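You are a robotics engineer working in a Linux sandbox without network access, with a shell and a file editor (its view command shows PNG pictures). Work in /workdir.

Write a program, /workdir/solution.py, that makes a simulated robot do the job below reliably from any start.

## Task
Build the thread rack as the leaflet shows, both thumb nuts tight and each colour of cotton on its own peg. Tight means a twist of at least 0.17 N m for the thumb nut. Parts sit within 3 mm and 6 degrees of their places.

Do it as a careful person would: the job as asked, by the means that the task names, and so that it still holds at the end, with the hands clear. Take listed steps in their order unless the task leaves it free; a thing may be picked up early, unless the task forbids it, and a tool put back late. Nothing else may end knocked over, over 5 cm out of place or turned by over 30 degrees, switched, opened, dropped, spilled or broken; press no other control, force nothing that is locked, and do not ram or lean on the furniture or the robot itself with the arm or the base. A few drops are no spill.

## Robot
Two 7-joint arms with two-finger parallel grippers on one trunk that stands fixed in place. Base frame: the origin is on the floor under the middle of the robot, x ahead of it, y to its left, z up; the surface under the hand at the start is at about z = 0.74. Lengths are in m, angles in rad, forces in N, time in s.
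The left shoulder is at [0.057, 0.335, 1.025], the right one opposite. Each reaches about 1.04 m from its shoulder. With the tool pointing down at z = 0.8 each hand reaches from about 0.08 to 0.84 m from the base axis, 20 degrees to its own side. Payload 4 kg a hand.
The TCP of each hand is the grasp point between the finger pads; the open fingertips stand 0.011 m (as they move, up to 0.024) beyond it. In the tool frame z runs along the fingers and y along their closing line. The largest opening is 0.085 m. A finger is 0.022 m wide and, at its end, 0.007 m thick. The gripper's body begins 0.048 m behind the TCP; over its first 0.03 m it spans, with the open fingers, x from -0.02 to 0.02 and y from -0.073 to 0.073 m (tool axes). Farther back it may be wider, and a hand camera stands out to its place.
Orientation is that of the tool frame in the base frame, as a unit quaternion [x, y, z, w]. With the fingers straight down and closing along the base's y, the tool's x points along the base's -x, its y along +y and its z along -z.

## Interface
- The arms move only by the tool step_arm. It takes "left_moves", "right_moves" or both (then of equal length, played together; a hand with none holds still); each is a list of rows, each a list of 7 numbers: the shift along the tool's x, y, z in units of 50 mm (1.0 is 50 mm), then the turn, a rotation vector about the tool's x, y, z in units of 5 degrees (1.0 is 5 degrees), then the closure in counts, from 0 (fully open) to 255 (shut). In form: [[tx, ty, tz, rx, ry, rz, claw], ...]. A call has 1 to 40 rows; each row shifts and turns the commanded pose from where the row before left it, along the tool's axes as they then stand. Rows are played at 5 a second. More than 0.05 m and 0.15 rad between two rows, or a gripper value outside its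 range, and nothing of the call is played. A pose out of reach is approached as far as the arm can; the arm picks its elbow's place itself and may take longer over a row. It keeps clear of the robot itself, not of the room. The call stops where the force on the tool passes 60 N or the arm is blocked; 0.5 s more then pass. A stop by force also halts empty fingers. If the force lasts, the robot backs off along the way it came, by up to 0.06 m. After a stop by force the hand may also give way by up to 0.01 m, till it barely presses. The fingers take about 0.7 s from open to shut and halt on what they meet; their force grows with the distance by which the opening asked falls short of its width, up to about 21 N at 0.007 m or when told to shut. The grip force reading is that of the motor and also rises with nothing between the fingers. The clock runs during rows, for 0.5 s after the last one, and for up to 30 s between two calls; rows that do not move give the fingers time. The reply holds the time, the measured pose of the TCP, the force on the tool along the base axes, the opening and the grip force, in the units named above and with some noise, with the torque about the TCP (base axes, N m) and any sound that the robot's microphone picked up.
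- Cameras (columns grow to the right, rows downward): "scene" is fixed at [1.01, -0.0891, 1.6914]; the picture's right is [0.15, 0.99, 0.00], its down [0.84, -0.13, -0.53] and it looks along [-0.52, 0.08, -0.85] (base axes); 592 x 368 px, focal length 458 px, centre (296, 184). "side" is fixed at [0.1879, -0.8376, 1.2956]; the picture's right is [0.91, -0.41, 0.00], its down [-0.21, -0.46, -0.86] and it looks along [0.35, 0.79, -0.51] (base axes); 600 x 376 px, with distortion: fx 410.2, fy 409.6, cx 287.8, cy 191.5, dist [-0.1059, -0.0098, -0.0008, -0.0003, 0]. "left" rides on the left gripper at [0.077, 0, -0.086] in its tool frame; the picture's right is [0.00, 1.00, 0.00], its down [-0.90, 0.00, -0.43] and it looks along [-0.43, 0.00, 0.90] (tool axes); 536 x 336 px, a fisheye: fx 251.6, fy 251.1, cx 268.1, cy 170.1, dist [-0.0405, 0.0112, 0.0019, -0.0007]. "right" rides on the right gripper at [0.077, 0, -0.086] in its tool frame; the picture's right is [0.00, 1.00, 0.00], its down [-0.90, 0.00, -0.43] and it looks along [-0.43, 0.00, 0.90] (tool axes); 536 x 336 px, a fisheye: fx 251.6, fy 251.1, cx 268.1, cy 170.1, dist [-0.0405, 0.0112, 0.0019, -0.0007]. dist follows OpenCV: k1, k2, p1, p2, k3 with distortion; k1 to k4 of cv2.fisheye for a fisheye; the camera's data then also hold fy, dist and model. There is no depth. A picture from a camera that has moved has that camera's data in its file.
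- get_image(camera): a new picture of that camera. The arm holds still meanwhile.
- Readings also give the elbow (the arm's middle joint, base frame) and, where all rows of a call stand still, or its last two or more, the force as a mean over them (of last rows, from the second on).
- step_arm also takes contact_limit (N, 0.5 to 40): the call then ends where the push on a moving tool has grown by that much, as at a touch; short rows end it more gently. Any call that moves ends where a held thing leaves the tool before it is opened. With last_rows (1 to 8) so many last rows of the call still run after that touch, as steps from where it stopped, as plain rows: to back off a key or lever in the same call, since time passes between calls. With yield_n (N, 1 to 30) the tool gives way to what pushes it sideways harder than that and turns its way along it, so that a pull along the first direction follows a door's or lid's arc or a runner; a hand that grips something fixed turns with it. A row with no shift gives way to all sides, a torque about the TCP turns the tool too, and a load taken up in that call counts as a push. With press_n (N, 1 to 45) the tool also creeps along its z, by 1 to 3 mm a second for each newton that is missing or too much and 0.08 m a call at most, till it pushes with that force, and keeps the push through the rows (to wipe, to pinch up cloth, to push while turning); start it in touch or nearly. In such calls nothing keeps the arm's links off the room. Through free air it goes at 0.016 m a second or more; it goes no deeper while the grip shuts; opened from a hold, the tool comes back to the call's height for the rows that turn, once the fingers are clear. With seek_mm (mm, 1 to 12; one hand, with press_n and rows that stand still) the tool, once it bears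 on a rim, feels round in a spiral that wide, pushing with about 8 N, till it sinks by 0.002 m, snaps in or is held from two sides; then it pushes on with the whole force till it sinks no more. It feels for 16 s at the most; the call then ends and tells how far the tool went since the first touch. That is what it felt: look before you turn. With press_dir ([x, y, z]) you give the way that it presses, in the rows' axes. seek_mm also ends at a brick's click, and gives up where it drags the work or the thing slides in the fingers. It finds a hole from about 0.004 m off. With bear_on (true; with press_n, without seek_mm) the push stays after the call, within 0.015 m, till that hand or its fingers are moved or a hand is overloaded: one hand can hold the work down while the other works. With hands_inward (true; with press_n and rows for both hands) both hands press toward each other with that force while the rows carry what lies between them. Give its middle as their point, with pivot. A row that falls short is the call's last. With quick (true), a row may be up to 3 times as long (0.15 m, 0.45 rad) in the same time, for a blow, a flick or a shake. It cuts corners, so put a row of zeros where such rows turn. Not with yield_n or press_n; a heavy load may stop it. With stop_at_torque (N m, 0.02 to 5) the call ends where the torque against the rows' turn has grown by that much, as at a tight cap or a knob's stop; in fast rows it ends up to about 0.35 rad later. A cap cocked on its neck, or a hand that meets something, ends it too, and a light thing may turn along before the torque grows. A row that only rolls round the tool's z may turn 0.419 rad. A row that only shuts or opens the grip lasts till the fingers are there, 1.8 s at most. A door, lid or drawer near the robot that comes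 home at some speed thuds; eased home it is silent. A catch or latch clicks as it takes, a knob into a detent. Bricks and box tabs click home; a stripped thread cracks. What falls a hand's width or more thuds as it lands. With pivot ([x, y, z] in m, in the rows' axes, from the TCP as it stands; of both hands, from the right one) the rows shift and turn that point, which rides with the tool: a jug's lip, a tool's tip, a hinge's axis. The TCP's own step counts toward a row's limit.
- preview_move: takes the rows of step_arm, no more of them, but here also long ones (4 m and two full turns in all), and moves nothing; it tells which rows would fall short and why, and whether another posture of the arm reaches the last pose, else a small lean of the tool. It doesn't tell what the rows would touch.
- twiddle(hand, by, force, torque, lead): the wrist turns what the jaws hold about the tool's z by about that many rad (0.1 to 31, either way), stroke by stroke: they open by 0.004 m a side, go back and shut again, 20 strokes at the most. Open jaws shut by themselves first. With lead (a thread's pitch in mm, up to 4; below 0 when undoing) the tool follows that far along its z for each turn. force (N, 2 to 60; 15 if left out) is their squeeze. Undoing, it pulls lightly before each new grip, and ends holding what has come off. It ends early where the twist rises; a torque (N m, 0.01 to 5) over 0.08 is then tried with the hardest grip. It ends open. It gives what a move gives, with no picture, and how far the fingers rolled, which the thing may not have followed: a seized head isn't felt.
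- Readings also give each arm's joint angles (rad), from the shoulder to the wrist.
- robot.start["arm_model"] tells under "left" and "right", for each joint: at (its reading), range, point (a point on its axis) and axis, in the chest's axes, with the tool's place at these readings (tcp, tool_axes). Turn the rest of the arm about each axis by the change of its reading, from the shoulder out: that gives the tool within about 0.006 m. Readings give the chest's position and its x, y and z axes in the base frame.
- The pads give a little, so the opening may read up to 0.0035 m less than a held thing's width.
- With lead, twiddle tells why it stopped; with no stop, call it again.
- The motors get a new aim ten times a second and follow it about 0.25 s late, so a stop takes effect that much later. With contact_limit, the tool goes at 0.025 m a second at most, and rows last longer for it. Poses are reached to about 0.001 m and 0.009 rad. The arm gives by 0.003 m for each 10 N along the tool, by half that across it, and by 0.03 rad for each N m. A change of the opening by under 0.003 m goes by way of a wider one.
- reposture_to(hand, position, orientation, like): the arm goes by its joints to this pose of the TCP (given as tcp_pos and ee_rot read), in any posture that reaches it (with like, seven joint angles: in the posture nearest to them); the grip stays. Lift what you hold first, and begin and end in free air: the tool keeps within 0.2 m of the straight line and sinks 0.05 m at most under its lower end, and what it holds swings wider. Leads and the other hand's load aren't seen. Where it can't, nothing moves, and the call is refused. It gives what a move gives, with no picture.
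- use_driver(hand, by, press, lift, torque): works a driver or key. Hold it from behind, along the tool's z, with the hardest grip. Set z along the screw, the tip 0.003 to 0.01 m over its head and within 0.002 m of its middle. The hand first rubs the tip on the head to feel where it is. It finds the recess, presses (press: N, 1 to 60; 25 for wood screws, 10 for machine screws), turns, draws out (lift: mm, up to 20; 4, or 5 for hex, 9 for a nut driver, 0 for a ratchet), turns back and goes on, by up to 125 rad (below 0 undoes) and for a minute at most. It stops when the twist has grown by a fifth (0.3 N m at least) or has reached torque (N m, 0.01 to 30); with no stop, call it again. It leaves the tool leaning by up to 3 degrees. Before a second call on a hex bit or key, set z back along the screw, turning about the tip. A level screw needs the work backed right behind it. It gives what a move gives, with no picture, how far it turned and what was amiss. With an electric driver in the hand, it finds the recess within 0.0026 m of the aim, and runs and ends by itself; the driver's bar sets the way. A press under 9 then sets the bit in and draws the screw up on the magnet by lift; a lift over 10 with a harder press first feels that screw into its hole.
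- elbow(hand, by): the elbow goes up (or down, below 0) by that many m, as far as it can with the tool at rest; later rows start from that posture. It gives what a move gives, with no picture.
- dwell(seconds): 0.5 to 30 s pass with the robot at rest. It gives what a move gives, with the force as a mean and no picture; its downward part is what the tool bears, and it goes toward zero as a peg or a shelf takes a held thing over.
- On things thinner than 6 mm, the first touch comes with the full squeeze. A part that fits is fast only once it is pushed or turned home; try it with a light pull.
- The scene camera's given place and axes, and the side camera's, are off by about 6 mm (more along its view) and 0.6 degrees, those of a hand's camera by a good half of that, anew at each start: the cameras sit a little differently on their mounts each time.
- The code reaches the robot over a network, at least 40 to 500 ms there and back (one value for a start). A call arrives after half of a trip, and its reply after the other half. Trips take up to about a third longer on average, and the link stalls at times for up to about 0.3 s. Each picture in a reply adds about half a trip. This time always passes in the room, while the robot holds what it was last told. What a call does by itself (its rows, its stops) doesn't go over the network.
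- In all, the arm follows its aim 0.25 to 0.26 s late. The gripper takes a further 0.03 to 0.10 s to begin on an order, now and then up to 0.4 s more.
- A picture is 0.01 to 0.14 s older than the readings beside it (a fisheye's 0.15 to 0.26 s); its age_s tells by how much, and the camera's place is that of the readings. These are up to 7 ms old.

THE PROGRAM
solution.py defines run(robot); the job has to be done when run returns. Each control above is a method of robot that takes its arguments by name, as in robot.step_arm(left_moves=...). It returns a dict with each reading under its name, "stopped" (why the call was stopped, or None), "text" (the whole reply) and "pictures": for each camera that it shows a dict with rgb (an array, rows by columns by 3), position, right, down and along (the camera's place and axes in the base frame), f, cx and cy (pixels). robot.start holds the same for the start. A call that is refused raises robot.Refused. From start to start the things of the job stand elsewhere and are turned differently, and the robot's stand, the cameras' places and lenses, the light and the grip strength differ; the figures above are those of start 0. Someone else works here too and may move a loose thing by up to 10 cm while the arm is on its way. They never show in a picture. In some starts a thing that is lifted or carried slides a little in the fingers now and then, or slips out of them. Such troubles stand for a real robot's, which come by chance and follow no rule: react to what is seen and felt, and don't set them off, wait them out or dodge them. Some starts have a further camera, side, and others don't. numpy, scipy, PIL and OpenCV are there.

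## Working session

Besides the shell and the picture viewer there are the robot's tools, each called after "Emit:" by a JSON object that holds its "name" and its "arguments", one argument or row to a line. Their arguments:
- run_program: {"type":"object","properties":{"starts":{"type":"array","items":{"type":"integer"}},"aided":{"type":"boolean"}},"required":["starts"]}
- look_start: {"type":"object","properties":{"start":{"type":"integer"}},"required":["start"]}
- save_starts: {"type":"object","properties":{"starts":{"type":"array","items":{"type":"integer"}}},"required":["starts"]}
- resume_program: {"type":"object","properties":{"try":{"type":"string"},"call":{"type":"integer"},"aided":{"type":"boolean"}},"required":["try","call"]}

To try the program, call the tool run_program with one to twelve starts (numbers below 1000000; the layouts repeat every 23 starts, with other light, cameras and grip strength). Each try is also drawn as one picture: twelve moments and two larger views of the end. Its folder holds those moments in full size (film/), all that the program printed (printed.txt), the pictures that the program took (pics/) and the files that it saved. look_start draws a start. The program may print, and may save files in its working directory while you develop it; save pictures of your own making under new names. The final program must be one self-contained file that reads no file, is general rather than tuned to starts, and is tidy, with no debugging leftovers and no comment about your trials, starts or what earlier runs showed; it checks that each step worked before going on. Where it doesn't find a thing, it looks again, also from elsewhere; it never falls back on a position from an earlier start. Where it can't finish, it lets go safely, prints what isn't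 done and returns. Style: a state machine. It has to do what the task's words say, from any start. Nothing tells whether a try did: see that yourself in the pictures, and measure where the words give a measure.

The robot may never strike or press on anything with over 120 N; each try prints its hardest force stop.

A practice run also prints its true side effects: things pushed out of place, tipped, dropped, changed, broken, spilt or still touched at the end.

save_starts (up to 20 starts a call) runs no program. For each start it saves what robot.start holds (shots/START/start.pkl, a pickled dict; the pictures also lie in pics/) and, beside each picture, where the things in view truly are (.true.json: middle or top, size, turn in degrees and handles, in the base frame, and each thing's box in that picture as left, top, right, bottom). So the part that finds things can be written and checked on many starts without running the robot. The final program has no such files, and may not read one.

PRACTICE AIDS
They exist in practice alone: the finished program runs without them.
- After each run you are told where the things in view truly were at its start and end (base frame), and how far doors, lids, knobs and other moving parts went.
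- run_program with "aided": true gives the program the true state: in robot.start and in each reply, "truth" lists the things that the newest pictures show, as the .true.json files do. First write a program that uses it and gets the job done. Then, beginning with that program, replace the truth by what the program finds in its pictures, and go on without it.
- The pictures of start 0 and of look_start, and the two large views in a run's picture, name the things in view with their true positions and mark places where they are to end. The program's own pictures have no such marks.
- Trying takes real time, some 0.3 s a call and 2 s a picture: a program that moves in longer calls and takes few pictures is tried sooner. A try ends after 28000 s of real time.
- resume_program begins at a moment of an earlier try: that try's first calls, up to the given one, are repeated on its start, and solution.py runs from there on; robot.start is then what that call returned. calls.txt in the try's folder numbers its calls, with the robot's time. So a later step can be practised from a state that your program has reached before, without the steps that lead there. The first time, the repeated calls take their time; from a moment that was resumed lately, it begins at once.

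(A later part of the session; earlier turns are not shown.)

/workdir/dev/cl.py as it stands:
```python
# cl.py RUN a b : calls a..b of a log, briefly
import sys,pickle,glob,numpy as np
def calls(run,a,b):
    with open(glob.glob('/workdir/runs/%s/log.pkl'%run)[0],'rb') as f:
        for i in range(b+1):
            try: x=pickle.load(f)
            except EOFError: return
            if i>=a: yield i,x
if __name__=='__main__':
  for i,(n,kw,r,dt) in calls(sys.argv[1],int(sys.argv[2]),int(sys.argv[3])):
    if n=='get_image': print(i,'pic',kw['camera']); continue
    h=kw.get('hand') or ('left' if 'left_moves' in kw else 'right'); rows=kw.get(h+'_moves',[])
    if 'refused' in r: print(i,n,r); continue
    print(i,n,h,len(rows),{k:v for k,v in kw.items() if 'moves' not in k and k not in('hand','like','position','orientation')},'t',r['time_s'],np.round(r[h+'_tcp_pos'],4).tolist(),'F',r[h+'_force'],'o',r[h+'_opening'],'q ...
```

```bash
cd /workdir; grep -n "" runs/020_start37/notes.txt | awk -F: '$1>0' | sed -n '/plan left thumb nut/,$p' | grep -vE "refit|locate|hold|confirm|astray" | sed 's/  */ /g' | cut -c1-190 | head -75
```

```text
621:1068.4 c557 p209 == plan left thumb nut cpu 84
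622:1068.4 c557 p209 plan left thumb nut left 3.27 pitch 0.00 grip [ 0. 0. 30.2] from [388.3 457.5 748.6] stop None
623:1068.4 c557 p209 == pick left thumb nut cpu 86
625:1079.3 c561 p210 down None [-0.5 0.4 0.2 0.1 0.1 0. ] [ 0.1 0.4 -0.1]
626:1080.8 c562 p210 shut 24.30 [0.3 0. 0. ]
628:1083.3 c564 p211 == place left thumb nut cpu 86
638:1096.9 c572 p214 PECK left thumb nut 0 [0. 0.] -> [ 2. -0.2 9.5] stop [ 0.9 0. -0.1]
642:1103.5 c575 p215 PECK left thumb nut 0 [0. 0.] -> [ 1. -0.4 9.5] stop [0.2 0.3 0. ]
646:1109.0 c578 p216 PECK left thumb nut 0 [-0.2 0.2] -> [ 0.5 -0.1 9.6] stop [ 0.2 -0.7 0.2]
650:1115.6 c581 p217 PECK left thumb nut 0 [-0.8 0.2] -> [ 0.7 -0. 9.4] stop [-0.6 -0.7 0.8]
654:1121.3 c584 p218 PECK left thumb nut 0 [-0.8 0.2] -> [-0.1 -0.4 9.4] stop [-1.5 -1.4 0.3]
658:1126.0 c587 p219 PECK left thumb nut 0 [-0.8 0.8] -> [-2.4 1.4 14.7] stop [-1.5 -0.1 -0.3]
662:1130.3 c590 p220 PECK left thumb nut 0 [-0.8 0.8] -> [-1.2 1.8 14.7] stop [-0.8 -0.1 0.2]
666:1135.0 c593 p221 PECK left thumb nut 0 [-1. 0.2] -> [-0.9 -0.1 14.7] stop [0.1 0.7 1.7]
670:1139.7 c596 p222 PECK left thumb nut 0 [0.2 1.2] -> [-1.1 1.1 14.5] stop [-0.8 0.1 0. ]
674:1144.2 c599 p223 PECK left thumb nut 0 [0.5 1.2] -> [ 0.7 0.8 14.9] stop [0.3 0.4 0.5]
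678:1148.8 c602 p224 PECK left thumb nut 0 [-0.2 -1.5] -> [-0.3 -0.4 15.2] stop [-1.1 0.2 0.6]
682:1154.0 c605 p225 PECK left thumb nut 0 [-0.2 -1.8] -> [-0.4 -1.6 10.6] stop [ 0.9 -0.2 0.2]
683:1154.0 c605 p225 TROUBLE the left thumb nut did not go into its place
684:1154.0 c605 p225 == unload left thumb nut cpu 91
686:1164.0 c608 p226 lower stopped in row 13 (left hand): [-0.3 -0.1 4.1 0.3 -0.1 -0. ] [ 1. 0. -0.2] [-2. 0. 2.]
688:1167.5 c611 p227 == choose left thumb nut cpu 93
689:1167.5 c611 p227 == plan left thumb nut cpu 93
690:1167.5 c611 p227 plan left thumb nut left 3.39 pitch 0.00 grip [ 0. -0. 30.2] from [577. 332.7 764.7] stop None
691:1167.5 c611 p227 == pick left thumb nut cpu 95
693:1174.8 c614 p228 down None [-0. -0.2 0. -0. -0.3 0. ] [ 0.4 0. -0.1]
694:1176.2 c615 p228 shut 24.00 [ 0.1 -0.1 0. ]
695:1178.8 c616 p228 TROUBLE the thumb nut did not come up
696:1178.8 c616 p228 == mind_load left thumb nut cpu 95
697:1179.9 c617 p228 == search_near left thumb nut cpu 95
699:1198.0 c631 p235 tumbled [(0.61, 764, 0), (0.62, 764, 0), (0.62, 764, 3)] [576.2 332.7 764.8]
700:1198.0 c631 p235 found thumb nut 1 [(0.62, [576, 332, 764], 0)]
701:1198.0 c631 p235 == choose left thumb nut cpu 98
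702:1198.0 c631 p235 == plan left thumb nut cpu 98
703:1198.0 c631 p235 plan left thumb nut left 3.40 pitch 0.00 grip [-0. 0. 30.2] from [576. 332.3 764.6] stop None
704:1198.0 c631 p235 == pick left thumb nut cpu 100
706:1208.1 c634 p236 down None [-0.1 0.4 1.2 0.1 -0. -0. ] [ 0.2 -0.1 -0.3]
707:1209.3 c635 p236 shut 24.60 [-0.1 0.2 0.2]
709:1211.8 c637 p237 == place left thumb nut cpu 100
719:1224.7 c645 p240 PECK left thumb nut 0 [0. 0.] -> [ 0.7 -3.4 23.1] stop [ 0.3 -0.3 -1. ]
723:1229.6 c648 p241 PECK left thumb nut 0 [0. 0.] -> [ -2.4 -15.1 29.3] stop [-2.1 0. 0.8]
727:1234.6 c651 p242 PECK left thumb nut 0 [0. 0.] -> [ -6.6 -50.4 38.7] stop [-0.6 1. 0.3]
731:1241.7 c654 p243 PECK left thumb nut 0 [0. 0.] -> [ -19.6 -196.3 40.6] stop [2. 1.1 1.9]
735:1249.0 c657 p244 PECK left thumb nut 0 [0. 0.] -> [ -147.2 -1528.3 24.9] stop [-0.3 -0.6 2.2]
739:1260.2 c660 p245 PECK left thumb nut 0 [0. 0.] -> [ -4275.6 -44594.1 -467.7] stop [-0.2 0. 2.6]
740:1295.2 c661 p245 THREAD -470.62 [-0.5 -0.3 1.8]
741:1295.2 c661 p245 TROUBLE the left thumb nut is not on its stud
742:1295.2 c661 p245 == unload left thumb nut cpu 392
744:1306.2 c665 p246 lower stopped in row 15 (left hand): [-1.4 -0.4 -1. -0.3 0.6 -0.1] [0.5 0.2 1. ] [0. 3. 1.]
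746:1309.8 c668 p247 == choose left thumb nut cpu 394
747:1309.8 c668 p247 == plan left thumb nut cpu 394
748:1309.8 c668 p247 TROUBLE no way was found to carry the left thumb nut
749:1309.8 c668 p247 == search_all left thumb nut cpu 404
752:1408.3 c727 p275 == choose left thumb nut cpu 406
753:1408.3 c727 p275 == plan left thumb nut cpu 406
754:1408.3 c727 p275 TROUBLE no way was found to carry the left thumb nut
755:1408.3 c727 p275 == search_all left thumb nut cpu 415
758:1504.9 c784 p303 == choose left thumb nut cpu 416
759:1504.9 c784 p303 == plan left thumb nut cpu 416
760:1504.9 c784 p303 TROUBLE no way was found to carry the left thumb nut
761:1504.9 c784 p303 == search_all left thumb nut cpu 428
764:1611.7 c846 p331 == choose left thumb nut cpu 430
765:1611.7 c846 p331 == plan left thumb nut cpu 430
766:1611.7 c846 p331 TROUBLE no way was found to carry the left thumb nut
767:1611.7 c846 p331 == search_all left thumb nut cpu 440
770:1705.9 c904 p359 == choose left thumb nut cpu 441
771:1705.9 c904 p359 == plan left thumb nut cpu 441
772:1705.9 c904 p359 TROUBLE no way was found to carry the left thumb nut
773:1705.9 c904 p359 == search_all left thumb nut cpu 448
776:1814.9 c965 p387 == choose left thumb nut cpu 450
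777:1814.9 c965 p387 == plan left thumb nut cpu 450
778:1814.9 c965 p387 TROUBLE no way was found to carry the left thumb nut
779:1814.9 c965 p387 == finish left thumb nut cpu 459
780:1830.2 c966 p387 real 4020.28 began 03:43:03
```

```bash
cd /workdir; grep -E "refit left side" runs/020_start37/notes.txt | sed 's/  */ /g' | cut -c1-150 | tail -32; for s in 26 33; do echo; tail -62 runs/020_start$s/notes.txt | grep -E -A1 "refit (.* side|.* rail|tie)" | sed 's/  */ /g' | cut -c1-150 | head -16; done; cat src/00_head.py | sed -n 1,120p
```

```text
 512.0 c259 p104 refit left side 0.26 15 [-0.1 0.3 0. -0. -0.1 0. ] off [-0.3 0.2 -0. -0.3 0.2 -0. ]
 515.3 c261 p105 refit left side 0.18 8 [-0.1 0. 0. 0. -0.2 0. ] off [-0.3 -0.1 -0. -0.4 -0.1 -0. ]
 519.5 c264 p106 refit left side 0.26 38 [ 0.1 0.8 0. -0. 0.1 -0. ] off [-0.2 0.7 -0. -0. 0.7 -0. ]
1026.7 c534 p201 refit left side 0.58 485 [-0.1 1.5 -0. -0. 0.1 -0.1] off [-0.5 1.4 -0. -0.2 1.4 -0. ]
1047.2 c544 p204 refit left side 0.00 0 [ 0. 0. 0. 0. -0. 0.] off [-0.5 1.4 -0. -0.2 1.4 -0. ]
1050.0 c546 p205 refit left side 0.00 0 [ 0. 0. 0. 0. -0. 0.] off [-0.5 1.4 -0. -0.2 1.4 -0. ]
1056.0 c549 p206 refit left side 0.00 0 [ 0. 0. 0. 0. -0. 0.] off [-0.5 1.4 -0. -0.2 1.4 -0. ]
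1060.2 c552 p207 refit left side 0.00 0 [ 0. 0. 0. -0. 0. -0.] off [-0.5 1.4 -0. -0.2 1.4 -0. ]
1064.0 c554 p208 refit left side 0.00 0 [ 0. 0. 0. -0. -0. 0.] off [-0.5 1.4 -0. -0.2 1.4 -0. ]
1068.4 c557 p209 refit left side 0.23 9 [-0. 0.2 0. -0. -0. 0. ] off [-0.5 1.6 0. -0.2 1.6 -0. ]
1088.0 c567 p212 refit left side 0.50 46 [-0. 0.6 -0. -0. 0.1 0. ] off [-0.5 1.9 0. -0.2 1.9 -0. ]
1090.8 c569 p213 refit left side 0.57 70 [ 0.1 0.6 -0. -0. 0. 0. ] off [-0.3 2. 0. -0.1 2. -0. ]
1096.9 c572 p214 refit left side 0.60 44 [ 0.1 0.5 -0. -0. 0. 0. ] off [-0.3 1.8 0. -0.1 1.8 -0. ]
1103.5 c575 p215 refit left side 0.53 41 [-0.1 0.5 0. -0. -0.1 0. ] off [-0.5 1.9 0. -0.3 1.9 -0. ]
1109.0 c578 p216 refit left side 0.57 45 [-0.1 0.8 0. -0. -0.3 0.1] off [-0.5 2.1 0. -0.4 2.1 -0. ]
1115.6 c581 p217 refit left side 0.55 44 [-0.1 0.8 0. -0. -0.3 0.1] off [-0.4 2.2 0. -0.4 2.2 -0. ]
1121.3 c584 p218 refit left side 0.53 46 [-0.1 1. 0. -0. -0.3 0.1] off [-0.5 2.3 0. -0.4 2.4 -0. ]
1126.0 c587 p219 refit left side 0.47 50 [-0.2 0.6 0. -0. -0.1 -0. ] off [-0.7 2. 0. -0.3 2. -0. ]
1130.3 c590 p220 refit left side 0.54 52 [-0.1 0.5 0. -0. -0.2 0. ] off [-0.6 1.8 0. -0.3 1.9 -0. ]
1135.0 c593 p221 refit left side 0.53 47 [-0.1 0.4 0. -0. -0.1 0. ] off [-0.5 1.7 0. -0.3 1.8 -0. ]
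1139.7 c596 p222 refit left side 0.50 51 [ 0. 0.3 -0. -0. -0.1 0. ] off [-0.4 1.5 -0. -0.2 1.8 -0. ]
1144.2 c599 p223 refit left side 0.50 50 [ 0.1 0.2 -0. -0. -0. 0. ] off [-0.4 1.3 -0. -0.1 1.8 -0. ]
1148.8 c602 p224 refit left side 0.57 51 [ 0. 0.1 -0. 0. -0.1 0.1] off [-0.5 0.9 -0. -0.2 2. -0. ]
1154.0 c605 p225 refit left side 0.45 53 [ 0. -0.3 -0. 0. -0.1 0. ] off [-0.7 0. -0. -0. 2.2 -0. ]
1216.1 c640 p238 refit left side 0.54 45 [ 0.6 0.2 0. -0. -0.5 -0. ] off [-0.4 -0.7 -0. 0.9 3.8 0. ]
1218.6 c642 p239 refit left side 0.58 86 [ 0.8 0.4 0. -0. -0.7 0.1] off [-0.4 -2.7 -0.1 1.4 6.3 0.1]
1224.7 c645 p240 refit left side 0.29 118 [ 0.4 -0.4 0. 0. -0.8 0.1] off [-1.9 -8.3 -0.2 2.1 10.2 0.2]
1229.6 c648 p241 refit left side 0.32 138 [ 0. 0.4 -0. -0. -0. -0. ] off [ -4.3 -17.8 -0.3 3.7 21.2 0.3]
1234.6 c651 p242 refit left side 0.13 116 [ 0.2 0.1 -0. -0. 0. 0. ] off [ -7.8 -41.9 -0.6 7.7 44.8 0.6]
1241.7 c654 p243 refit left side 0.05 142 [-0.4 0. -0. 0. -0.1 0.1] off [ -17.2 -106.8 -1.6 14.3 109.8 1.5]
1249.0 c657 p244 refit left side 0.12 77 [-0.3 0. 0. 0. -0. -0.1] off [ -46.5 -347.9 -4.2 42. 351. 4.2]
1260.2 c660 p245 refit left side 0.11 14 [ 0. 0. 0. -0. 0. -0.] off [ -219.1 -2075.1 -20.3 218.8 2077.8 20.3]

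1376.1 c811 p283 refit left side 0.59 420 [-0.9 0.5 -0. -0. -0.2 -0. ] off [-1.2 0.4 0. -0.3 0.4 -0. ]
1376.1 c811 p283 astray 0.60 [-1. 0.3 -1.2 -0.2 0.3 0.2]
1376.1 c811 p283 refit right side 0.64 375 [-0.3 -0. -0. 0. -0.1 -0.2] off [-1.5 0.1 -0. 0.3 0.1 -0. ]
1376.1 c811 p283 astray 0.67 [-3.1 0.3 1. 0.3 0.2 0.9]
1376.1 c811 p283 refit bottom rail 0.65 1970 [-0.4 -0.3 -0. -0.1 -0. -0.1] off [ 0.2 -0. -0. 0.2 -0.5 -0. ]
1376.1 c811 p283 astray 0.64 [-0.1 -0.7 -0.9 -0.1 -0.5 0.7]
1376.1 c811 p283 refit middle rail 0.68 1920 [ 0.3 -0. 0. 0. -0. 0.1] off [0.2 0.3 0. 0.2 0.7 0. ]
1376.1 c811 p283 astray 0.76 [-0. -0.9 -1.1 -0. -0.4 1.1]
1376.1 c811 p283 refit top rail 0.65 1395 [ 0.5 -0. 0. -0. -0. 0.3] off [ 0.6 -0.1 0.1 0.6 0.1 0.1]
1376.1 c811 p283 astray 0.66 [ 0.3 -0.3 0.3 0.3 -0.1 0.5]
--
1376.1 c811 p283 refit tie bar 0.60 388 [-0.8 0.8 0.1 -0. -0. 0.3] off [-0.7 -0.9 0.1 -0.7 0.5 0.1]
1376.1 c811 p283 astray 0.63 [-0.7 -1.1 0.2 -0.7 0.3 0.8]

1188.8 c676 p230 refit left side 0.59 591 [-0.3 0.5 0. -0. -0.1 -0.3] off [-1.8 0.1 -0. -1.4 0.1 -0. ]
1188.8 c676 p230 astray 0.59 [-2.1 0.2 -0.4 -1. 0.2 0.4]
1188.8 c676 p230 refit right side 0.53 411 [-1.3 0.1 -0. 0. 0.4 -0.1] off [-2.5 -0. -0. -3.2 -0.1 0. ]
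1188.8 c676 p230 astray 0.54 [-3.6 0.8 -0.6 -4. 0.7 0.9]
1188.8 c676 p230 refit bottom rail 0.63 1670 [ 0.2 0.4 0. -0.1 -0. -0. ] off [-0.1 0.9 0.1 -0.1 0.3 0.1]
1188.8 c676 p230 astray 0.70 [ 0.1 -1.5 -0.5 0.1 -1.8 -0.6]
1188.8 c676 p230 refit middle rail 0.69 1846 [ 0.8 0.3 0. -0.1 0. -0. ] off [ 0.6 -0.7 0. 0.6 -0. 0. ]
1188.8 c676 p230 astray 0.69 [ 0.3 -1. -0.4 0.3 -0.4 -0.3]
1188.8 c676 p230 refit top rail 0.65 2164 [-0.3 -0.3 0.1 0.1 0. -0.2] off [ 1.2 -0.4 0.1 1.2 -0.3 0.1]
1188.8 c676 p230 astray 0.74 [ 1.1 -0.1 0.1 1.1 0.7 1.2]
--
1188.8 c676 p230 refit tie bar 0.68 488 [-0.7 -0.2 0. -0. 0. -0.3] off [0.6 1.1 0. 0.6 0.5 0. ]
1188.8 c676 p230 astray 0.69 [0.6 0.9 0.6 0.6 0.1 0.7]
"""Builds the thread rack of the leaflet with two arms.

The hand cameras are calibrated on the holes of the kit, every part is found by fitting its
model to the edges in the pictures, and every grasp is chosen for reach and clearance.
A state machine (class Job) takes the leaflet's steps in order and checks each one.
"""
import functools
import itertools
from dataclasses import dataclass

import cv2
import numpy as np
from scipy import ndimage
from scipy.linalg import block_diag
from scipy.optimize import least_squares, linear_sum_assignment
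from scipy.spatial import Delaunay
from scipy.spatial.transform import Rotation

cv2.setNumThreads(1)

MM = 0.001
X, Y, Z = np.eye(3)


class Trouble(Exception):
    """A step did not work out; the state machine decides how to go on."""


class Blocked(Trouble):
    """A hand cannot get where it should; nothing has been touched."""


class Missing(Trouble):
    """No part that could serve is known."""


# ---------------------------------------------------------------- geometry

def unit(v):
    v = np.asarray(v, float)
    return v / np.maximum(np.linalg.norm(v, axis=-1, keepdims=True), 1e-12)


def frame(origin=(0, 0, 0), axes=None):
    pose = np.eye(4)
    pose[:3, 3] = origin
    if axes is not None:
        pose[:3, :3] = axes
    return pose


def turn(vector):
    return frame(axes=cv2.Rodrigues(np.asarray(vector, float))[0])


def frame_zx(origin, z, x):
    """The pose with this z axis whose x axis is nearest to x."""
    z = unit(z)
    y = unit(np.cross(z, x))
    return frame(origin, np.column_stack([np.cross(y, z), y, z]))


def level_frame(origin, yaw):
    return frame(origin) @ turn(yaw * Z)


def inverse(pose):
    return frame(-pose[:3, :3].T @ pose[:3, 3], pose[:3, :3].T)


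def apply(pose, points):
    return np.asarray(points) @ pose[:3, :3].T + pose[:3, 3]


def shifted(pose, by):
    return frame(pose[:3, 3] + by, pose[:3, :3])


def rotation_vector(pose):
    return Rotation.from_matrix(pose[:3, :3]).as_rotvec()


def gap(a, b):
    """Distance and angle between two poses."""
    cosine = (np.trace(a[:3, :3].T @ b[:3, :3]) - 1) / 2
    return np.linalg.norm(a[:3, 3] - b[:3, 3]), np.arccos(np.clip(cosine, -1, 1))


def between(a, b, share):
    pose = a @ turn(share * rotation_vector(inverse(a) @ b))
    pose[:3, 3] = a[:3, 3] + share * (b[:3, 3] - a[:3, 3])
    return pose


def heading(angle):
    return np.array([np.cos(angle), np.sin(angle), 0.0])


def yaw_of(pose):
    return np.arctan2(pose[1, 0], pose[0, 0])


def tilt_of(pose):
    return np.arccos(np.clip(pose[2, 2], -1, 1))


def wrapped(angle):
    return (angle + np.pi) % (2 * np.pi) - np.pi


def across(direction):
    """Some unit vector at right angles to the direction."""
    return unit(np.cross(direction, X if abs(direction[0]) < 0.8 else Y))


def orientations(tilts, bearings, rolls):
    """Orientations whose z leans from straight down by the tilts."""
    return np.array([turn(tilt * heading(2 * np.pi * bearing / bearings)) @ turn(np.pi * Y)
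                     @ turn(2 * np.pi * roll / rolls * Z)
                     for tilt in tilts for bearing in range(bearings if tilt else 1) for roll in range(rolls)])
```

```bash
cd /workdir; sed -n 1,165p src/20_parts.py; grep -hE "PECK .* nut|THREAD" runs/020_start{25,26,28,30,33,36,38,43}/notes.txt | sed 's/  */ /g' | cut -c1-120
```

```text
# ---------------------------------------------------------------- the kit

class Shape:
    """A kind of thing: its solids, the edges that it shows and the ways in which it can lie."""

    def __init__(self, name, solids, holes=(), spacing=6, turns=1, two_ended=False):
        self.name, self.solids, self.turns = name, solids, turns
        self.body = Solids(solids)
        self.corners = np.vstack([solid.corners() for solid in solids])
        self.middle = (self.corners.min(axis=0) + self.corners.max(axis=0)) / 2
        self.size = np.linalg.norm(self.corners - self.middle, axis=1).max()
        self.symmetries = [turn(2 * np.pi * index / turns * Z) for index in range(turns)]
        if two_ended:
            flip = frame(self.middle) @ turn(np.pi * X) @ frame(-self.middle)
            self.symmetries += [flip @ symmetry for symmetry in self.symmetries]
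        self.symmetries = np.array(self.symmetries)
        edges, flanks = [], []
        for solid in solids:
            if solid.round:
                centre, (radius, _, half) = solid.pose[:3, 3], solid.half
                edges += [self.rim(centre + end * half * Z, radius) for end in ((-1,) if solid.domed else (-1, 1))]
                flanks += [[*(centre + height * Z), radius, side] for height in self.spread(half, min(spacing, 4) * MM)
                           for side in (-1, 1) if height < half - solid.domed * radius]
            else:
                edges += self.box_edges(solid, spacing * MM)
        edges = np.vstack(edges)
        holes = [self.rim(np.array(hole[:3]) * MM, hole[3] / 2 * MM) for hole in holes]
        self.edges = np.vstack([edges[self.is_crease(edges)], *holes])
        self.flanks = np.array(flanks).reshape(-1, 5)

    def balls(self):
        return np.vstack([solid.balls() for solid in self.solids])

    def core(self):
        """Points spread through the inside."""
        low, high = self.corners.min(axis=0), self.corners.max(axis=0)
        points = np.array(list(itertools.product(*[middle + self.spread(half, max(half / 6, 4 * MM))
                                                   for middle, half in zip(self.middle, (high - low) / 2)])))
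        return np.vstack([points[self.body.distance(as_balls(points)) < 0], self.body.centres])

    @staticmethod
    def spread(half, spacing):
        count = max(1, int(round(2 * half / spacing)))
        return (np.arange(count) + 0.5) / count * 2 * half - half

    @staticmethod
    def rim(centre, radius):
        """Rows of point, direction and outward normal round a level circle."""
        count = 12 if radius < 5 * MM else 24
        outward = np.array([heading(angle) for angle in (np.arange(count) + 0.5) * 2 * np.pi / count])
        return np.c_[centre + radius * outward, np.cross(Z, outward), outward]

    def box_edges(self, solid, spacing):
        edges = []
        for along, first, second in ((X, Y, Z), (Y, Z, X), (Z, X, Y)):
            if along @ solid.half < 1.5 * MM:
                continue
            for one, other in itertools.product((-1, 1), repeat=2):
                corner = solid.pose[:3, 3] + (one * first + other * second) * solid.half
                edges.append([[*(corner + at * along), *along, *first]
                              for at in self.spread(along @ solid.half, spacing)])
        return edges

    def is_crease(self, edges):
        """True edges have one or three of the four quarters round them filled."""
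        points, normal = edges[:, :3], edges[:, 6:]
        other = np.cross(edges[:, 3:6], normal)
        filled = sum(self.body.distance(as_balls(points + 0.1 * MM * (a * normal + b * other))) < 0
                     for a, b in itertools.product((-1, 1), repeat=2))
        return filled % 2 == 1

    def outline(self, eye):
        """Points and directions of the edges and outlines that show from the eye, in own axes."""
        axis, radius, side = self.flanks[:, :3], self.flanks[:, 3:4], self.flanks[:, 4:]
        towards = (eye - axis) * [1, 1, 0]
        share = radius / np.maximum(np.linalg.norm(towards, axis=1, keepdims=True), 1e-9)
        sideways = side * np.sqrt(np.maximum(1 - share ** 2, 0)) * np.cross(Z, unit(towards))
        flanks = (axis + radius * (share * unit(towards) + sideways))[share[:, 0] < 0.5]
        points = np.vstack([self.edges[:, :3], flanks])
        directions = np.vstack([self.edges[:, 3:6], np.tile(Z, (len(flanks), 1))])
        shown = ~self.body.hide(eye, points)
        return points[shown], directions[shown]

    def resting(self, pose, level):
        """The pose moved up or down until the lowest point is at this level."""
        return shifted(pose, (level - apply(pose, self.corners)[:, 2].min()) * Z)


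@dataclass(eq=False)
class Thing:
    shape: Shape
    pose: np.ndarray
    score: float = 0.0
    seen: int = 0
    colour: str = ""
    placed: bool = False

    @property
    def centre(self):
        return apply(self.pose, self.shape.middle)

    @property
    def solids(self):
        return [solid.moved(self.pose) for solid in self.shape.solids]

    def __str__(self):
        return f"{self.colour} {self.shape.name}".strip()


TABLE, BOARD_HEIGHT = 0.74, 16 * MM
STEPS = ((-66, 30), (-14, 58), (38, 86))
KIT_SLOTS = (67.5, 124.5)
PEGS = (-66, -22, 22, 66)
SLOT_X, SLOT_FLOOR, SLOT_TOP = 100, 12, 22
STUD_Y, POST_TOP, STUD_TOP = 78, 160, 181
RAIL_TOP, PEG_TOP, DOWEL, BAR_TOP = 12, 38, 19, 10
NUT_HEAD = (6.5, 17.3)

BASE = Shape("base", [
    box((-120, 120), (-100, 100), (0, SLOT_FLOOR)), box((-94.5, 94.5), (-100, 100), (SLOT_FLOOR, SLOT_TOP)),
    *[box((s * 105.5, s * 120), (-100, 100), (SLOT_FLOOR, SLOT_TOP)) for s in (-1, 1)],
    *[box((s * 94.5, s * 105.5), (t * 90.5, t * 100), (SLOT_FLOOR, SLOT_TOP)) for s in (-1, 1) for t in (-1, 1)],
    box((-85, 85), (-60, 90), (SLOT_TOP, 26)), box((-35, 35), (-98, -84), (SLOT_TOP, 22.6))], spacing=9)
BOARD = Shape("board", [box((-150, 150), (-120, 120), (0, 16))], spacing=10, turns=2)
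SLOTTED = Shape("slotted board", [
    box((-150, 150), (-120, 120), (0, 6)), *[box((-150, 150), (t * 90.5, t * 120), (6, 16)) for t in (-1, 1)],
    *[box(span, (-90.5, 90.5), (6, 16)) for span in ((-150, 61.5), (73.5, 118.5), (130.5, 150))]], spacing=10)
PINS = Shape("board's pins", [rod(x, y, (16, 26), 5.6) for x in (6, 64, 122) for y in (-87, -29, 29, 87)])
SIDE = Shape("side", [
    *[box((-5, 5), span, (0, top)) for span, (_, top) in zip(((-90, -40), (-40, 12), (12, 66)), STEPS)],
    box((-5, 5), (66, 90), (0, POST_TOP)),
    *[rod(0, y, (top, top + DOWEL), 5.6, True) for y, top in STEPS], rod(0, STUD_Y, (POST_TOP, STUD_TOP), 5.7)])
RAIL = Shape("rail", [box((-110, 110), (-17, 17), (0, RAIL_TOP)),
                      *[rod(x, 0, (RAIL_TOP, PEG_TOP), 5.6, True) for x in PEGS]],
             holes=[(x, 0, z, 7) for x in (-SLOT_X, SLOT_X) for z in (0, RAIL_TOP)], spacing=7, turns=2)
BAR = Shape("tie bar", [box((-114, 114), (-11, 11), (0, BAR_TOP))],
            holes=[(x, 0, z, 7) for x in (-SLOT_X, SLOT_X) for z in (0, BAR_TOP)], turns=2, two_ended=True)
REEL = Shape("reel", [rod(0, 0, (0, 5), 26), rod(0, 0, (5, 35), 25.2), rod(0, 0, (35, 40), 26)],
             holes=[(0, 0, z, 7.2) for z in (0, 40)], turns=24, two_ended=True)
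NUT = Shape("thumb nut", [rod(0, 0, (0, NUT_HEAD[0]), 15.6), rod(0, 0, NUT_HEAD, 26)], holes=[(0, 0, 0, 5.8)], turns=24)
LEAFLET = Shape("leaflet", [box((-210, 210), (0, 297), (-1, 0))], spacing=12)


def lying(shape, ways, heights):
    """Poses from turns about x and y (degrees) and heights of the lowest point (millimetres)."""
    return [shape.resting(turn(np.radians(pitch) * Y) @ turn(np.radians(roll) * X), TABLE + height * MM)
            for roll, pitch in ways for height in heights]


UPRIGHT, ON_EDGE, UPSIDE_DOWN = [(0, 0)], [(90, 0)], [(180, 0)]
LEVELS = (0, 16, 26)
RESTS = {
    BASE: lying(BASE, UPRIGHT, [0]),
    BOARD: lying(BOARD, UPRIGHT, [0]),
    LEAFLET: lying(LEAFLET, [(60, 0)], [4]),
    SIDE: lying(SIDE, UPRIGHT, (6, 12, *LEVELS)) + lying(SIDE, [(0, 90), (0, -90)], (*LEVELS, 8)),
    RAIL: lying(RAIL, UPRIGHT, (16, 0)) + lying(RAIL, [(0, 6), (27, 0), (14, 0), (12, 5), (-12, 5), (42, 0)], [0])
    + lying(RAIL, UPRIGHT, [26]) + lying(RAIL, [(90, 0), (135, 0)], LEVELS),
    BAR: lying(BAR, UPRIGHT, (16, 0, 26)) + lying(BAR, [(0, 7), (30, 0), (0, 3), (90, 0)], (0, 16)),
    REEL: lying(REEL, UPRIGHT + ON_EDGE, LEVELS) + lying(REEL, [(55, 0), (72, 0), (30, 0)], (0, 16)),
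    NUT: lying(NUT, UPRIGHT + UPSIDE_DOWN, LEVELS) + lying(NUT, [(135, 0), (45, 0), (90, 0)], (0, 16)),
}
 975.0 c544 p201 PECK left thumb nut 0 [0. 0.] -> [0.2 0.5 5.9] free [-1. 0. -2.3]
 977.5 c545 p201 THREAD 5.47 [-0.3 -0.5 0.9]
1147.0 c605 p208 PECK right thumb nut 0 [0. 0.] -> [0.5 0. 6. ] free [0.5 0.1 2.4]
1150.2 c606 p208 THREAD 5.96 [-0.5 1.2 1.8]
1106.1 c708 p267 PECK left thumb nut 0 [0. 0.] -> [-0.7 0.2 5.7] free [-0.6 -0.6 -0.6]
1108.1 c709 p267 THREAD 5.70 [ 0.2 -0.5 -0.2]
1233.2 c756 p274 PECK right thumb nut 0 [0. 0.] -> [ 0.6 -0.8 10.8] stop [ 0.1 -1.1 -0.7]
1238.3 c759 p275 PECK right thumb nut 0 [-0.2 0.2] -> [ 0.3 -0.1 5.7] free [-0.3 0.3 3.1]
1240.5 c760 p275 THREAD 5.75 [1. 0.9 0.6]
1064.2 c553 p200 PECK left thumb nut 0 [0. 0.] -> [0.3 0.6 6.1] free [ 0.6 -0.4 1.8]
1067.1 c554 p200 THREAD 6.13 [-0.5 -0.3 1.1]
1273.9 c626 p211 PECK right thumb nut 0 [0. 0.] -> [0.2 0.2 5.1] free [-1.5 -0.7 0.1]
1276.5 c627 p211 THREAD 5.06 [1.1 0. 1.1]
 817.8 c533 p199 PECK left thumb nut 0 [0. 0.] -> [0.2 0.3 5.7] free [-1.4 0.6 0. ]
 819.8 c534 p199 THREAD 5.69 [-0.6 0.6 1. ]
 952.8 c584 p206 PECK right thumb nut 0 [0. 0.] -> [-0.4 -0.1 5.9] free [-0.7 -0.4 2.2]
 955.1 c585 p206 THREAD 5.86 [0.4 0. 0.4]
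 897.5 c574 p214 PECK left thumb nut 0 [0. 0.] -> [ 0.3 -0.4 5.9] free [0.5 0.1 2.6]
 899.9 c575 p214 THREAD 5.93 [0.2 0.2 0.8]
1041.8 c625 p221 PECK right thumb nut 0 [0. 0.] -> [ 0.2 -0.5 11. ] stop [ 0.5 -0.1 0.5]
1046.9 c628 p222 PECK right thumb nut 0 [-0.2 0.5] -> [-1. 0.2 5.4] free [-0.2 0.4 -0.3]
1049.1 c629 p222 THREAD 5.39 [-0.5 0.2 0.6]
 936.6 c593 p219 PECK left thumb nut 0 [0. 0.] -> [0.2 0.1 6.1] free [-0.3 0.5 3.3]
 939.2 c594 p219 THREAD 6.09 [-0.3 0.4 0.7]
1082.7 c645 p226 PECK right thumb nut 0 [0. 0.] -> [ 0.5 -0.2 6. ] free [ 0.2 -0.1 1.5]
1085.0 c646 p226 THREAD 5.98 [-0.7 0.1 1.1]
1063.7 c562 p210 PECK left thumb nut 0 [0. 0.] -> [0.3 0.5 6. ] free [-0.8 -0.3 2.1]
1066.8 c563 p210 THREAD 6.00 [0.5 0.4 0.8]
1211.8 c611 p217 PECK right thumb nut 0 [0. 0.] -> [ 1.8 -0.9 10.6] stop [0.3 0.2 0.9]
1217.7 c614 p218 PECK right thumb nut 0 [0. 0.] -> [-1.9 -0. 5.6] free [-0.5 -1.1 -0.5]
1220.6 c615 p218 THREAD 5.57 [ 0. -0.6 1. ]
 872.4 c533 p199 PECK left thumb nut 0 [0. 0.] -> [-0.2 -0.2 6.1] free [-1.1 -0.6 0. ]
 874.6 c534 p199 THREAD 6.10 [-0.7 -0.6 0.4]
1009.6 c580 p206 PECK right thumb nut 0 [0. 0.] -> [-0.5 -0.3 6.2] free [-0.7 -0.7 2.3]
1012.2 c581 p206 THREAD 6.22 [-0.1 -1. 0.9]
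```

```bash
cd /workdir; sed -n 620,690p runs/020_start37/notes.txt | grep -vE "refit" | sed 's/  */ /g' | cut -c1-170; python3 dev/cl.py 020_start37 567 590 | cut -c1-230; ls runs/020_start37/pics | grep -E "^5[6-9].*png"
```

```text
1068.4 c557 p209 == choose tie bar cpu 84
1068.4 c557 p209 == plan left thumb nut cpu 84
1068.4 c557 p209 plan left thumb nut left 3.27 pitch 0.00 grip [ 0. 0. 30.2] from [388.3 457.5 748.6] stop None
1068.4 c557 p209 == pick left thumb nut cpu 86
1076.2 c560 p210 confirm thumb nut 0.38 0.38 42 [ 0.1 -0.2 0. 0. 0. 0. ]
1079.3 c561 p210 down None [-0.5 0.4 0.2 0.1 0.1 0. ] [ 0.1 0.4 -0.1]
1080.8 c562 p210 shut 24.30 [0.3 0. 0. ]
1083.3 c564 p211 hold thumb nut firm 0.42 24 [-0.2 0.1 0. -0. -0. 0. ] loose 0.42 24 [-0.2 0.1 0. -0. -0. 0. ]
1083.3 c564 p211 == place left thumb nut cpu 86
1088.0 c567 p212 hold thumb nut firm 0.21 24 [ 1.4 -0. 0. 0. -0. -0. ] loose 0.21 24 [ 1.4 -0. 0. 0. -0. -0. ]
1088.0 c567 p212 locate 0.71 1120 [ 0.3 -0.1 0. -0. 0. 0. ]
1090.8 c569 p213 hold thumb nut firm 0.22 24 [ 1.6 -0.1 0. 0. 0. -0. ] loose 0.22 24 [ 1.6 -0.1 0. 0. 0. -0. ]
1090.8 c569 p213 locate 0.70 2139 [-0. -0.2 0. -0. 0. 0. ]
1096.9 c572 p214 hold thumb nut firm 0.33 24 [ 2.4 0. 0. -0. 0. 0. ] loose 0.33 24 [ 2.4 0. 0. -0. 0. 0. ]
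1096.9 c572 p214 locate 0.71 2008 [ 0.1 -0. 0. -0. 0. 0. ]
1096.9 c572 p214 PECK left thumb nut 0 [0. 0.] -> [ 2. -0.2 9.5] stop [ 0.9 0. -0.1]
1103.5 c575 p215 hold thumb nut firm 0.31 24 [ 2. -0.2 0. 0. 0. -0. ] loose 0.31 24 [ 2. -0.2 0. 0. 0. -0. ]
1103.5 c575 p215 locate 0.69 1952 [-0.1 0.3 0. -0. 0. 0.1]
1103.5 c575 p215 PECK left thumb nut 0 [0. 0.] -> [ 1. -0.4 9.5] stop [0.2 0.3 0. ]
1109.0 c578 p216 hold thumb nut firm 0.29 24 [ 2. -0.1 0. 0. 0. -0. ] loose 0.29 24 [ 2. -0.1 0. 0. 0. -0. ]
1109.0 c578 p216 locate 0.68 1944 [-0.3 0.3 0. -0. -0. 0.1]
1109.0 c578 p216 PECK left thumb nut 0 [-0.2 0.2] -> [ 0.5 -0.1 9.6] stop [ 0.2 -0.7 0.2]
1115.6 c581 p217 hold thumb nut firm 0.31 24 [ 2.2 -0.1 0. 0. 0. -0. ] loose 0.31 24 [ 2.2 -0.1 0. 0. 0. -0. ]
1115.6 c581 p217 locate 0.67 1943 [-0. 0.3 0. -0. -0. 0.1]
1115.6 c581 p217 PECK left thumb nut 0 [-0.8 0.2] -> [ 0.7 -0. 9.4] stop [-0.6 -0.7 0.8]
1121.3 c584 p218 hold thumb nut firm 0.29 24 [ 2.1 -0.1 0. 0. 0. -0. ] loose 0.29 24 [ 2.1 -0.1 0. 0. 0. -0. ]
1121.3 c584 p218 locate 0.65 1936 [-0.1 0.3 0. -0. -0. 0. ]
1121.3 c584 p218 PECK left thumb nut 0 [-0.8 0.2] -> [-0.1 -0.4 9.4] stop [-1.5 -1.4 0.3]
1126.0 c587 p219 hold thumb nut firm 0.27 24 [ 2.1 0. 0. -0. 0. 0. ] loose 0.27 24 [ 2.1 0. 0. -0. 0. 0. ]
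1126.0 c587 p219 locate 0.61 1936 [ 0.4 -0.6 0. -0. 0. -0.2]
1126.0 c587 p219 PECK left thumb nut 0 [-0.8 0.8] -> [-2.4 1.4 14.7] stop [-1.5 -0.1 -0.3]
1130.3 c590 p220 hold thumb nut firm 0.27 24 [ 2.2 0.2 0. -0.1 0. 0. ] loose 0.27 24 [ 2.2 0.2 0. -0.1 0. 0. ]
1130.3 c590 p220 locate 0.67 1957 [ 0.5 -0.5 0. -0. -0. -0.1]
1130.3 c590 p220 PECK left thumb nut 0 [-0.8 0.8] -> [-1.2 1.8 14.7] stop [-0.8 -0.1 0.2]
1135.0 c593 p221 hold thumb nut firm 0.30 24 [ 1.9 -0.1 0. 0. 0. -0. ] loose 0.30 24 [ 1.9 -0.1 0. 0. 0. -0. ]
1135.0 c593 p221 locate 0.68 1969 [ 0.1 -0.3 0. -0. 0. -0. ]
1135.0 c593 p221 PECK left thumb nut 0 [-1. 0.2] -> [-0.9 -0.1 14.7] stop [0.1 0.7 1.7]
1139.7 c596 p222 hold thumb nut firm 0.28 24 [ 2.1 0.1 0. -0. 0. 0. ] loose 0.28 24 [ 2.1 0.1 0. -0. 0. 0. ]
1139.7 c596 p222 locate 0.68 1964 [-0.1 0. 0. -0. -0. -0. ]
1139.7 c596 p222 PECK left thumb nut 0 [0.2 1.2] -> [-1.1 1.1 14.5] stop [-0.8 0.1 0. ]
1144.2 c599 p223 hold thumb nut firm 0.29 24 [ 2.1 -0. 0. -0. 0. -0. ] loose 0.29 24 [ 2.1 -0. 0. -0. 0. -0. ]
1144.2 c599 p223 locate 0.66 1977 [ 0.2 -0.2 0. -0. 0. -0.1]
1144.2 c599 p223 PECK left thumb nut 0 [0.5 1.2] -> [ 0.7 0.8 14.9] stop [0.3 0.4 0.5]
1148.8 c602 p224 hold thumb nut firm 0.28 24 [ 1.9 -0.2 0. 0. 0. -0. ] loose 0.28 24 [ 1.9 -0.2 0. 0. 0. -0. ]
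1148.8 c602 p224 locate 0.68 1984 [ 0.1 -0.2 0. -0. 0. 0. ]
1148.8 c602 p224 PECK left thumb nut 0 [-0.2 -1.5] -> [-0.3 -0.4 15.2] stop [-1.1 0.2 0.6]
1154.0 c605 p225 hold thumb nut firm 0.25 24 [ 2.2 -0.1 0. 0. 0. -0. ] loose 0.25 24 [ 2.2 -0.1 0. 0. 0. -0. ]
1154.0 c605 p225 locate 0.59 1955 [-0.7 0.4 0. -0. -0. 0.2]
1154.0 c605 p225 PECK left thumb nut 0 [-0.2 -1.8] -> [-0.4 -1.6 10.6] stop [ 0.9 -0.2 0.2]
1154.0 c605 p225 TROUBLE the left thumb nut did not go into its place
1154.0 c605 p225 == unload left thumb nut cpu 91
1160.0 c607 p226 hold thumb nut firm 0.25 24 [ 1.7 -0. 0. 0. 0. -0. ] loose 0.25 24 [ 1.7 -0. 0. 0. 0. -0. ]
1164.0 c608 p226 lower stopped in row 13 (left hand): [-0.3 -0.1 4.1 0.3 -0.1 -0. ] [ 1. 0. -0.2] [-2. 0. 2.]
1167.5 c611 p227 confirm thumb nut 0.59 0.59 42 [-2.6 0.5 0. -0. 0. 0. ]
1167.5 c611 p227 == choose left thumb nut cpu 93
1167.5 c611 p227 == plan left thumb nut cpu 93
1167.5 c611 p227 plan left thumb nut left 3.39 pitch 0.00 grip [ 0. -0. 30.2] from [577. 332.7 764.7] stop None
567 pic left
568 step_arm left 6 {'contact_limit': 2.5} t 1090.8 [0.6344, 0.2598, 0.9716] F [-0.2, -0.6, 0.0] o 0.0237 q [-0.13, 0.76, -0.56, 1.06, 0.38, 1.41, 0.39]  
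569 pic left
570 step_arm left 5 {'contact_limit': 10} t 1093.6 [0.6345, 0.2597, 0.9664] F [-0.6, -0.3, -0.9] o 0.0237 q [-0.13, 0.77, -0.55, 1.08, 0.38, 1.39, 0.39]  
571 step_arm left 13 {'contact_limit': 5} t 1096.9 [0.6341, 0.2591, 0.9616] F [0.9, 0.0, -0.1] o 0.0237 q [-0.13, 0.77, -0.55, 1.09, 0.38, 1.38, 0.39] stopped in row 12 (left hand): the force on the tool changed by as much as was 
572 pic left
573 step_arm left 5 {'contact_limit': 10} t 1100.6 [0.633, 0.2602, 0.9652] F [-0.3, 0.4, -1.1] o 0.0237 q [-0.13, 0.77, -0.55, 1.08, 0.38, 1.4, 0.4]  
574 step_arm left 12 {'contact_limit': 5} t 1103.5 [0.6332, 0.2605, 0.9619] F [0.2, 0.3, 0.0] o 0.0237 q [-0.13, 0.77, -0.55, 1.08, 0.38, 1.39, 0.4] stopped in row 10 (left hand): the force on the tool changed by as much as was as
575 pic left
576 step_arm left 4 {'contact_limit': 10} t 1106.0 [0.633, 0.262, 0.9665] F [0.1, 0.3, 0.1] o 0.0237 q [-0.14, 0.76, -0.55, 1.09, 0.37, 1.39, 0.39]  
577 step_arm left 13 {'contact_limit': 5} t 1109.0 [0.6318, 0.2622, 0.9618] F [0.2, -0.7, 0.2] o 0.0237 q [-0.14, 0.76, -0.55, 1.1, 0.37, 1.37, 0.39] stopped in row 10 (left hand): the force on the tool changed by as much as was a
578 pic left
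579 step_arm left 4 {'contact_limit': 10} t 1112.2 [0.6313, 0.2639, 0.9666] F [-0.2, -1.5, 1.2] o 0.0237 q [-0.14, 0.76, -0.55, 1.09, 0.37, 1.38, 0.4]  
580 step_arm left 13 {'contact_limit': 5} t 1115.6 [0.6318, 0.2621, 0.9616] F [-0.6, -0.7, 0.8] o 0.0237 q [-0.14, 0.76, -0.55, 1.1, 0.37, 1.37, 0.39] stopped in row 13 (left hand): the force on the tool changed by as much as was 
581 pic left
582 step_arm left 5 {'contact_limit': 10} t 1118.4 [0.6313, 0.2637, 0.9666] F [0.5, -1.0, 0.1] o 0.0237 q [-0.14, 0.75, -0.55, 1.1, 0.37, 1.38, 0.4]  
583 step_arm left 13 {'contact_limit': 5} t 1121.3 [0.6312, 0.2629, 0.9618] F [-1.5, -1.4, 0.3] o 0.0237 q [-0.14, 0.76, -0.55, 1.11, 0.37, 1.36, 0.39] stopped in row 10 (left hand): the force on the tool changed by as much as was
584 pic left
585 step_arm left 4 {'contact_limit': 10} t 1123.8 [0.6312, 0.2651, 0.967] F [-0.7, 0.3, -1.0] o 0.0237 q [-0.14, 0.75, -0.54, 1.1, 0.37, 1.38, 0.39]  
586 step_arm left 13 {'contact_limit': 5} t 1126.0 [0.6317, 0.2644, 0.9667] F [-1.5, -0.1, -0.3] o 0.0237 q [-0.14, 0.76, -0.54, 1.09, 0.37, 1.38, 0.39] stopped in row 6 (left hand): the force on the tool changed by as much as was
587 pic left
588 step_arm left 3 {'contact_limit': 10} t 1128.4 [0.633, 0.2637, 0.9668] F [0.5, 0.9, 0.3] o 0.0237 q [-0.14, 0.76, -0.54, 1.09, 0.37, 1.38, 0.4]  
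589 step_arm left 13 {'contact_limit': 5} t 1130.3 [0.6333, 0.2633, 0.9668] F [-0.8, -0.1, 0.2] o 0.0237 q [-0.13, 0.76, -0.54, 1.09, 0.37, 1.38, 0.4] stopped in row 6 (left hand): the force on the tool changed by as much as was a
590 pic left
561_left.png
563_left.png
566_left.png
568_left.png
570_left.png
572_left.png
574_left.png
576_left.png
578_left.png
580_left.png
582_left.png
585_left.png
588_left.png
592_left.png
595_left.png
597_left.png
```

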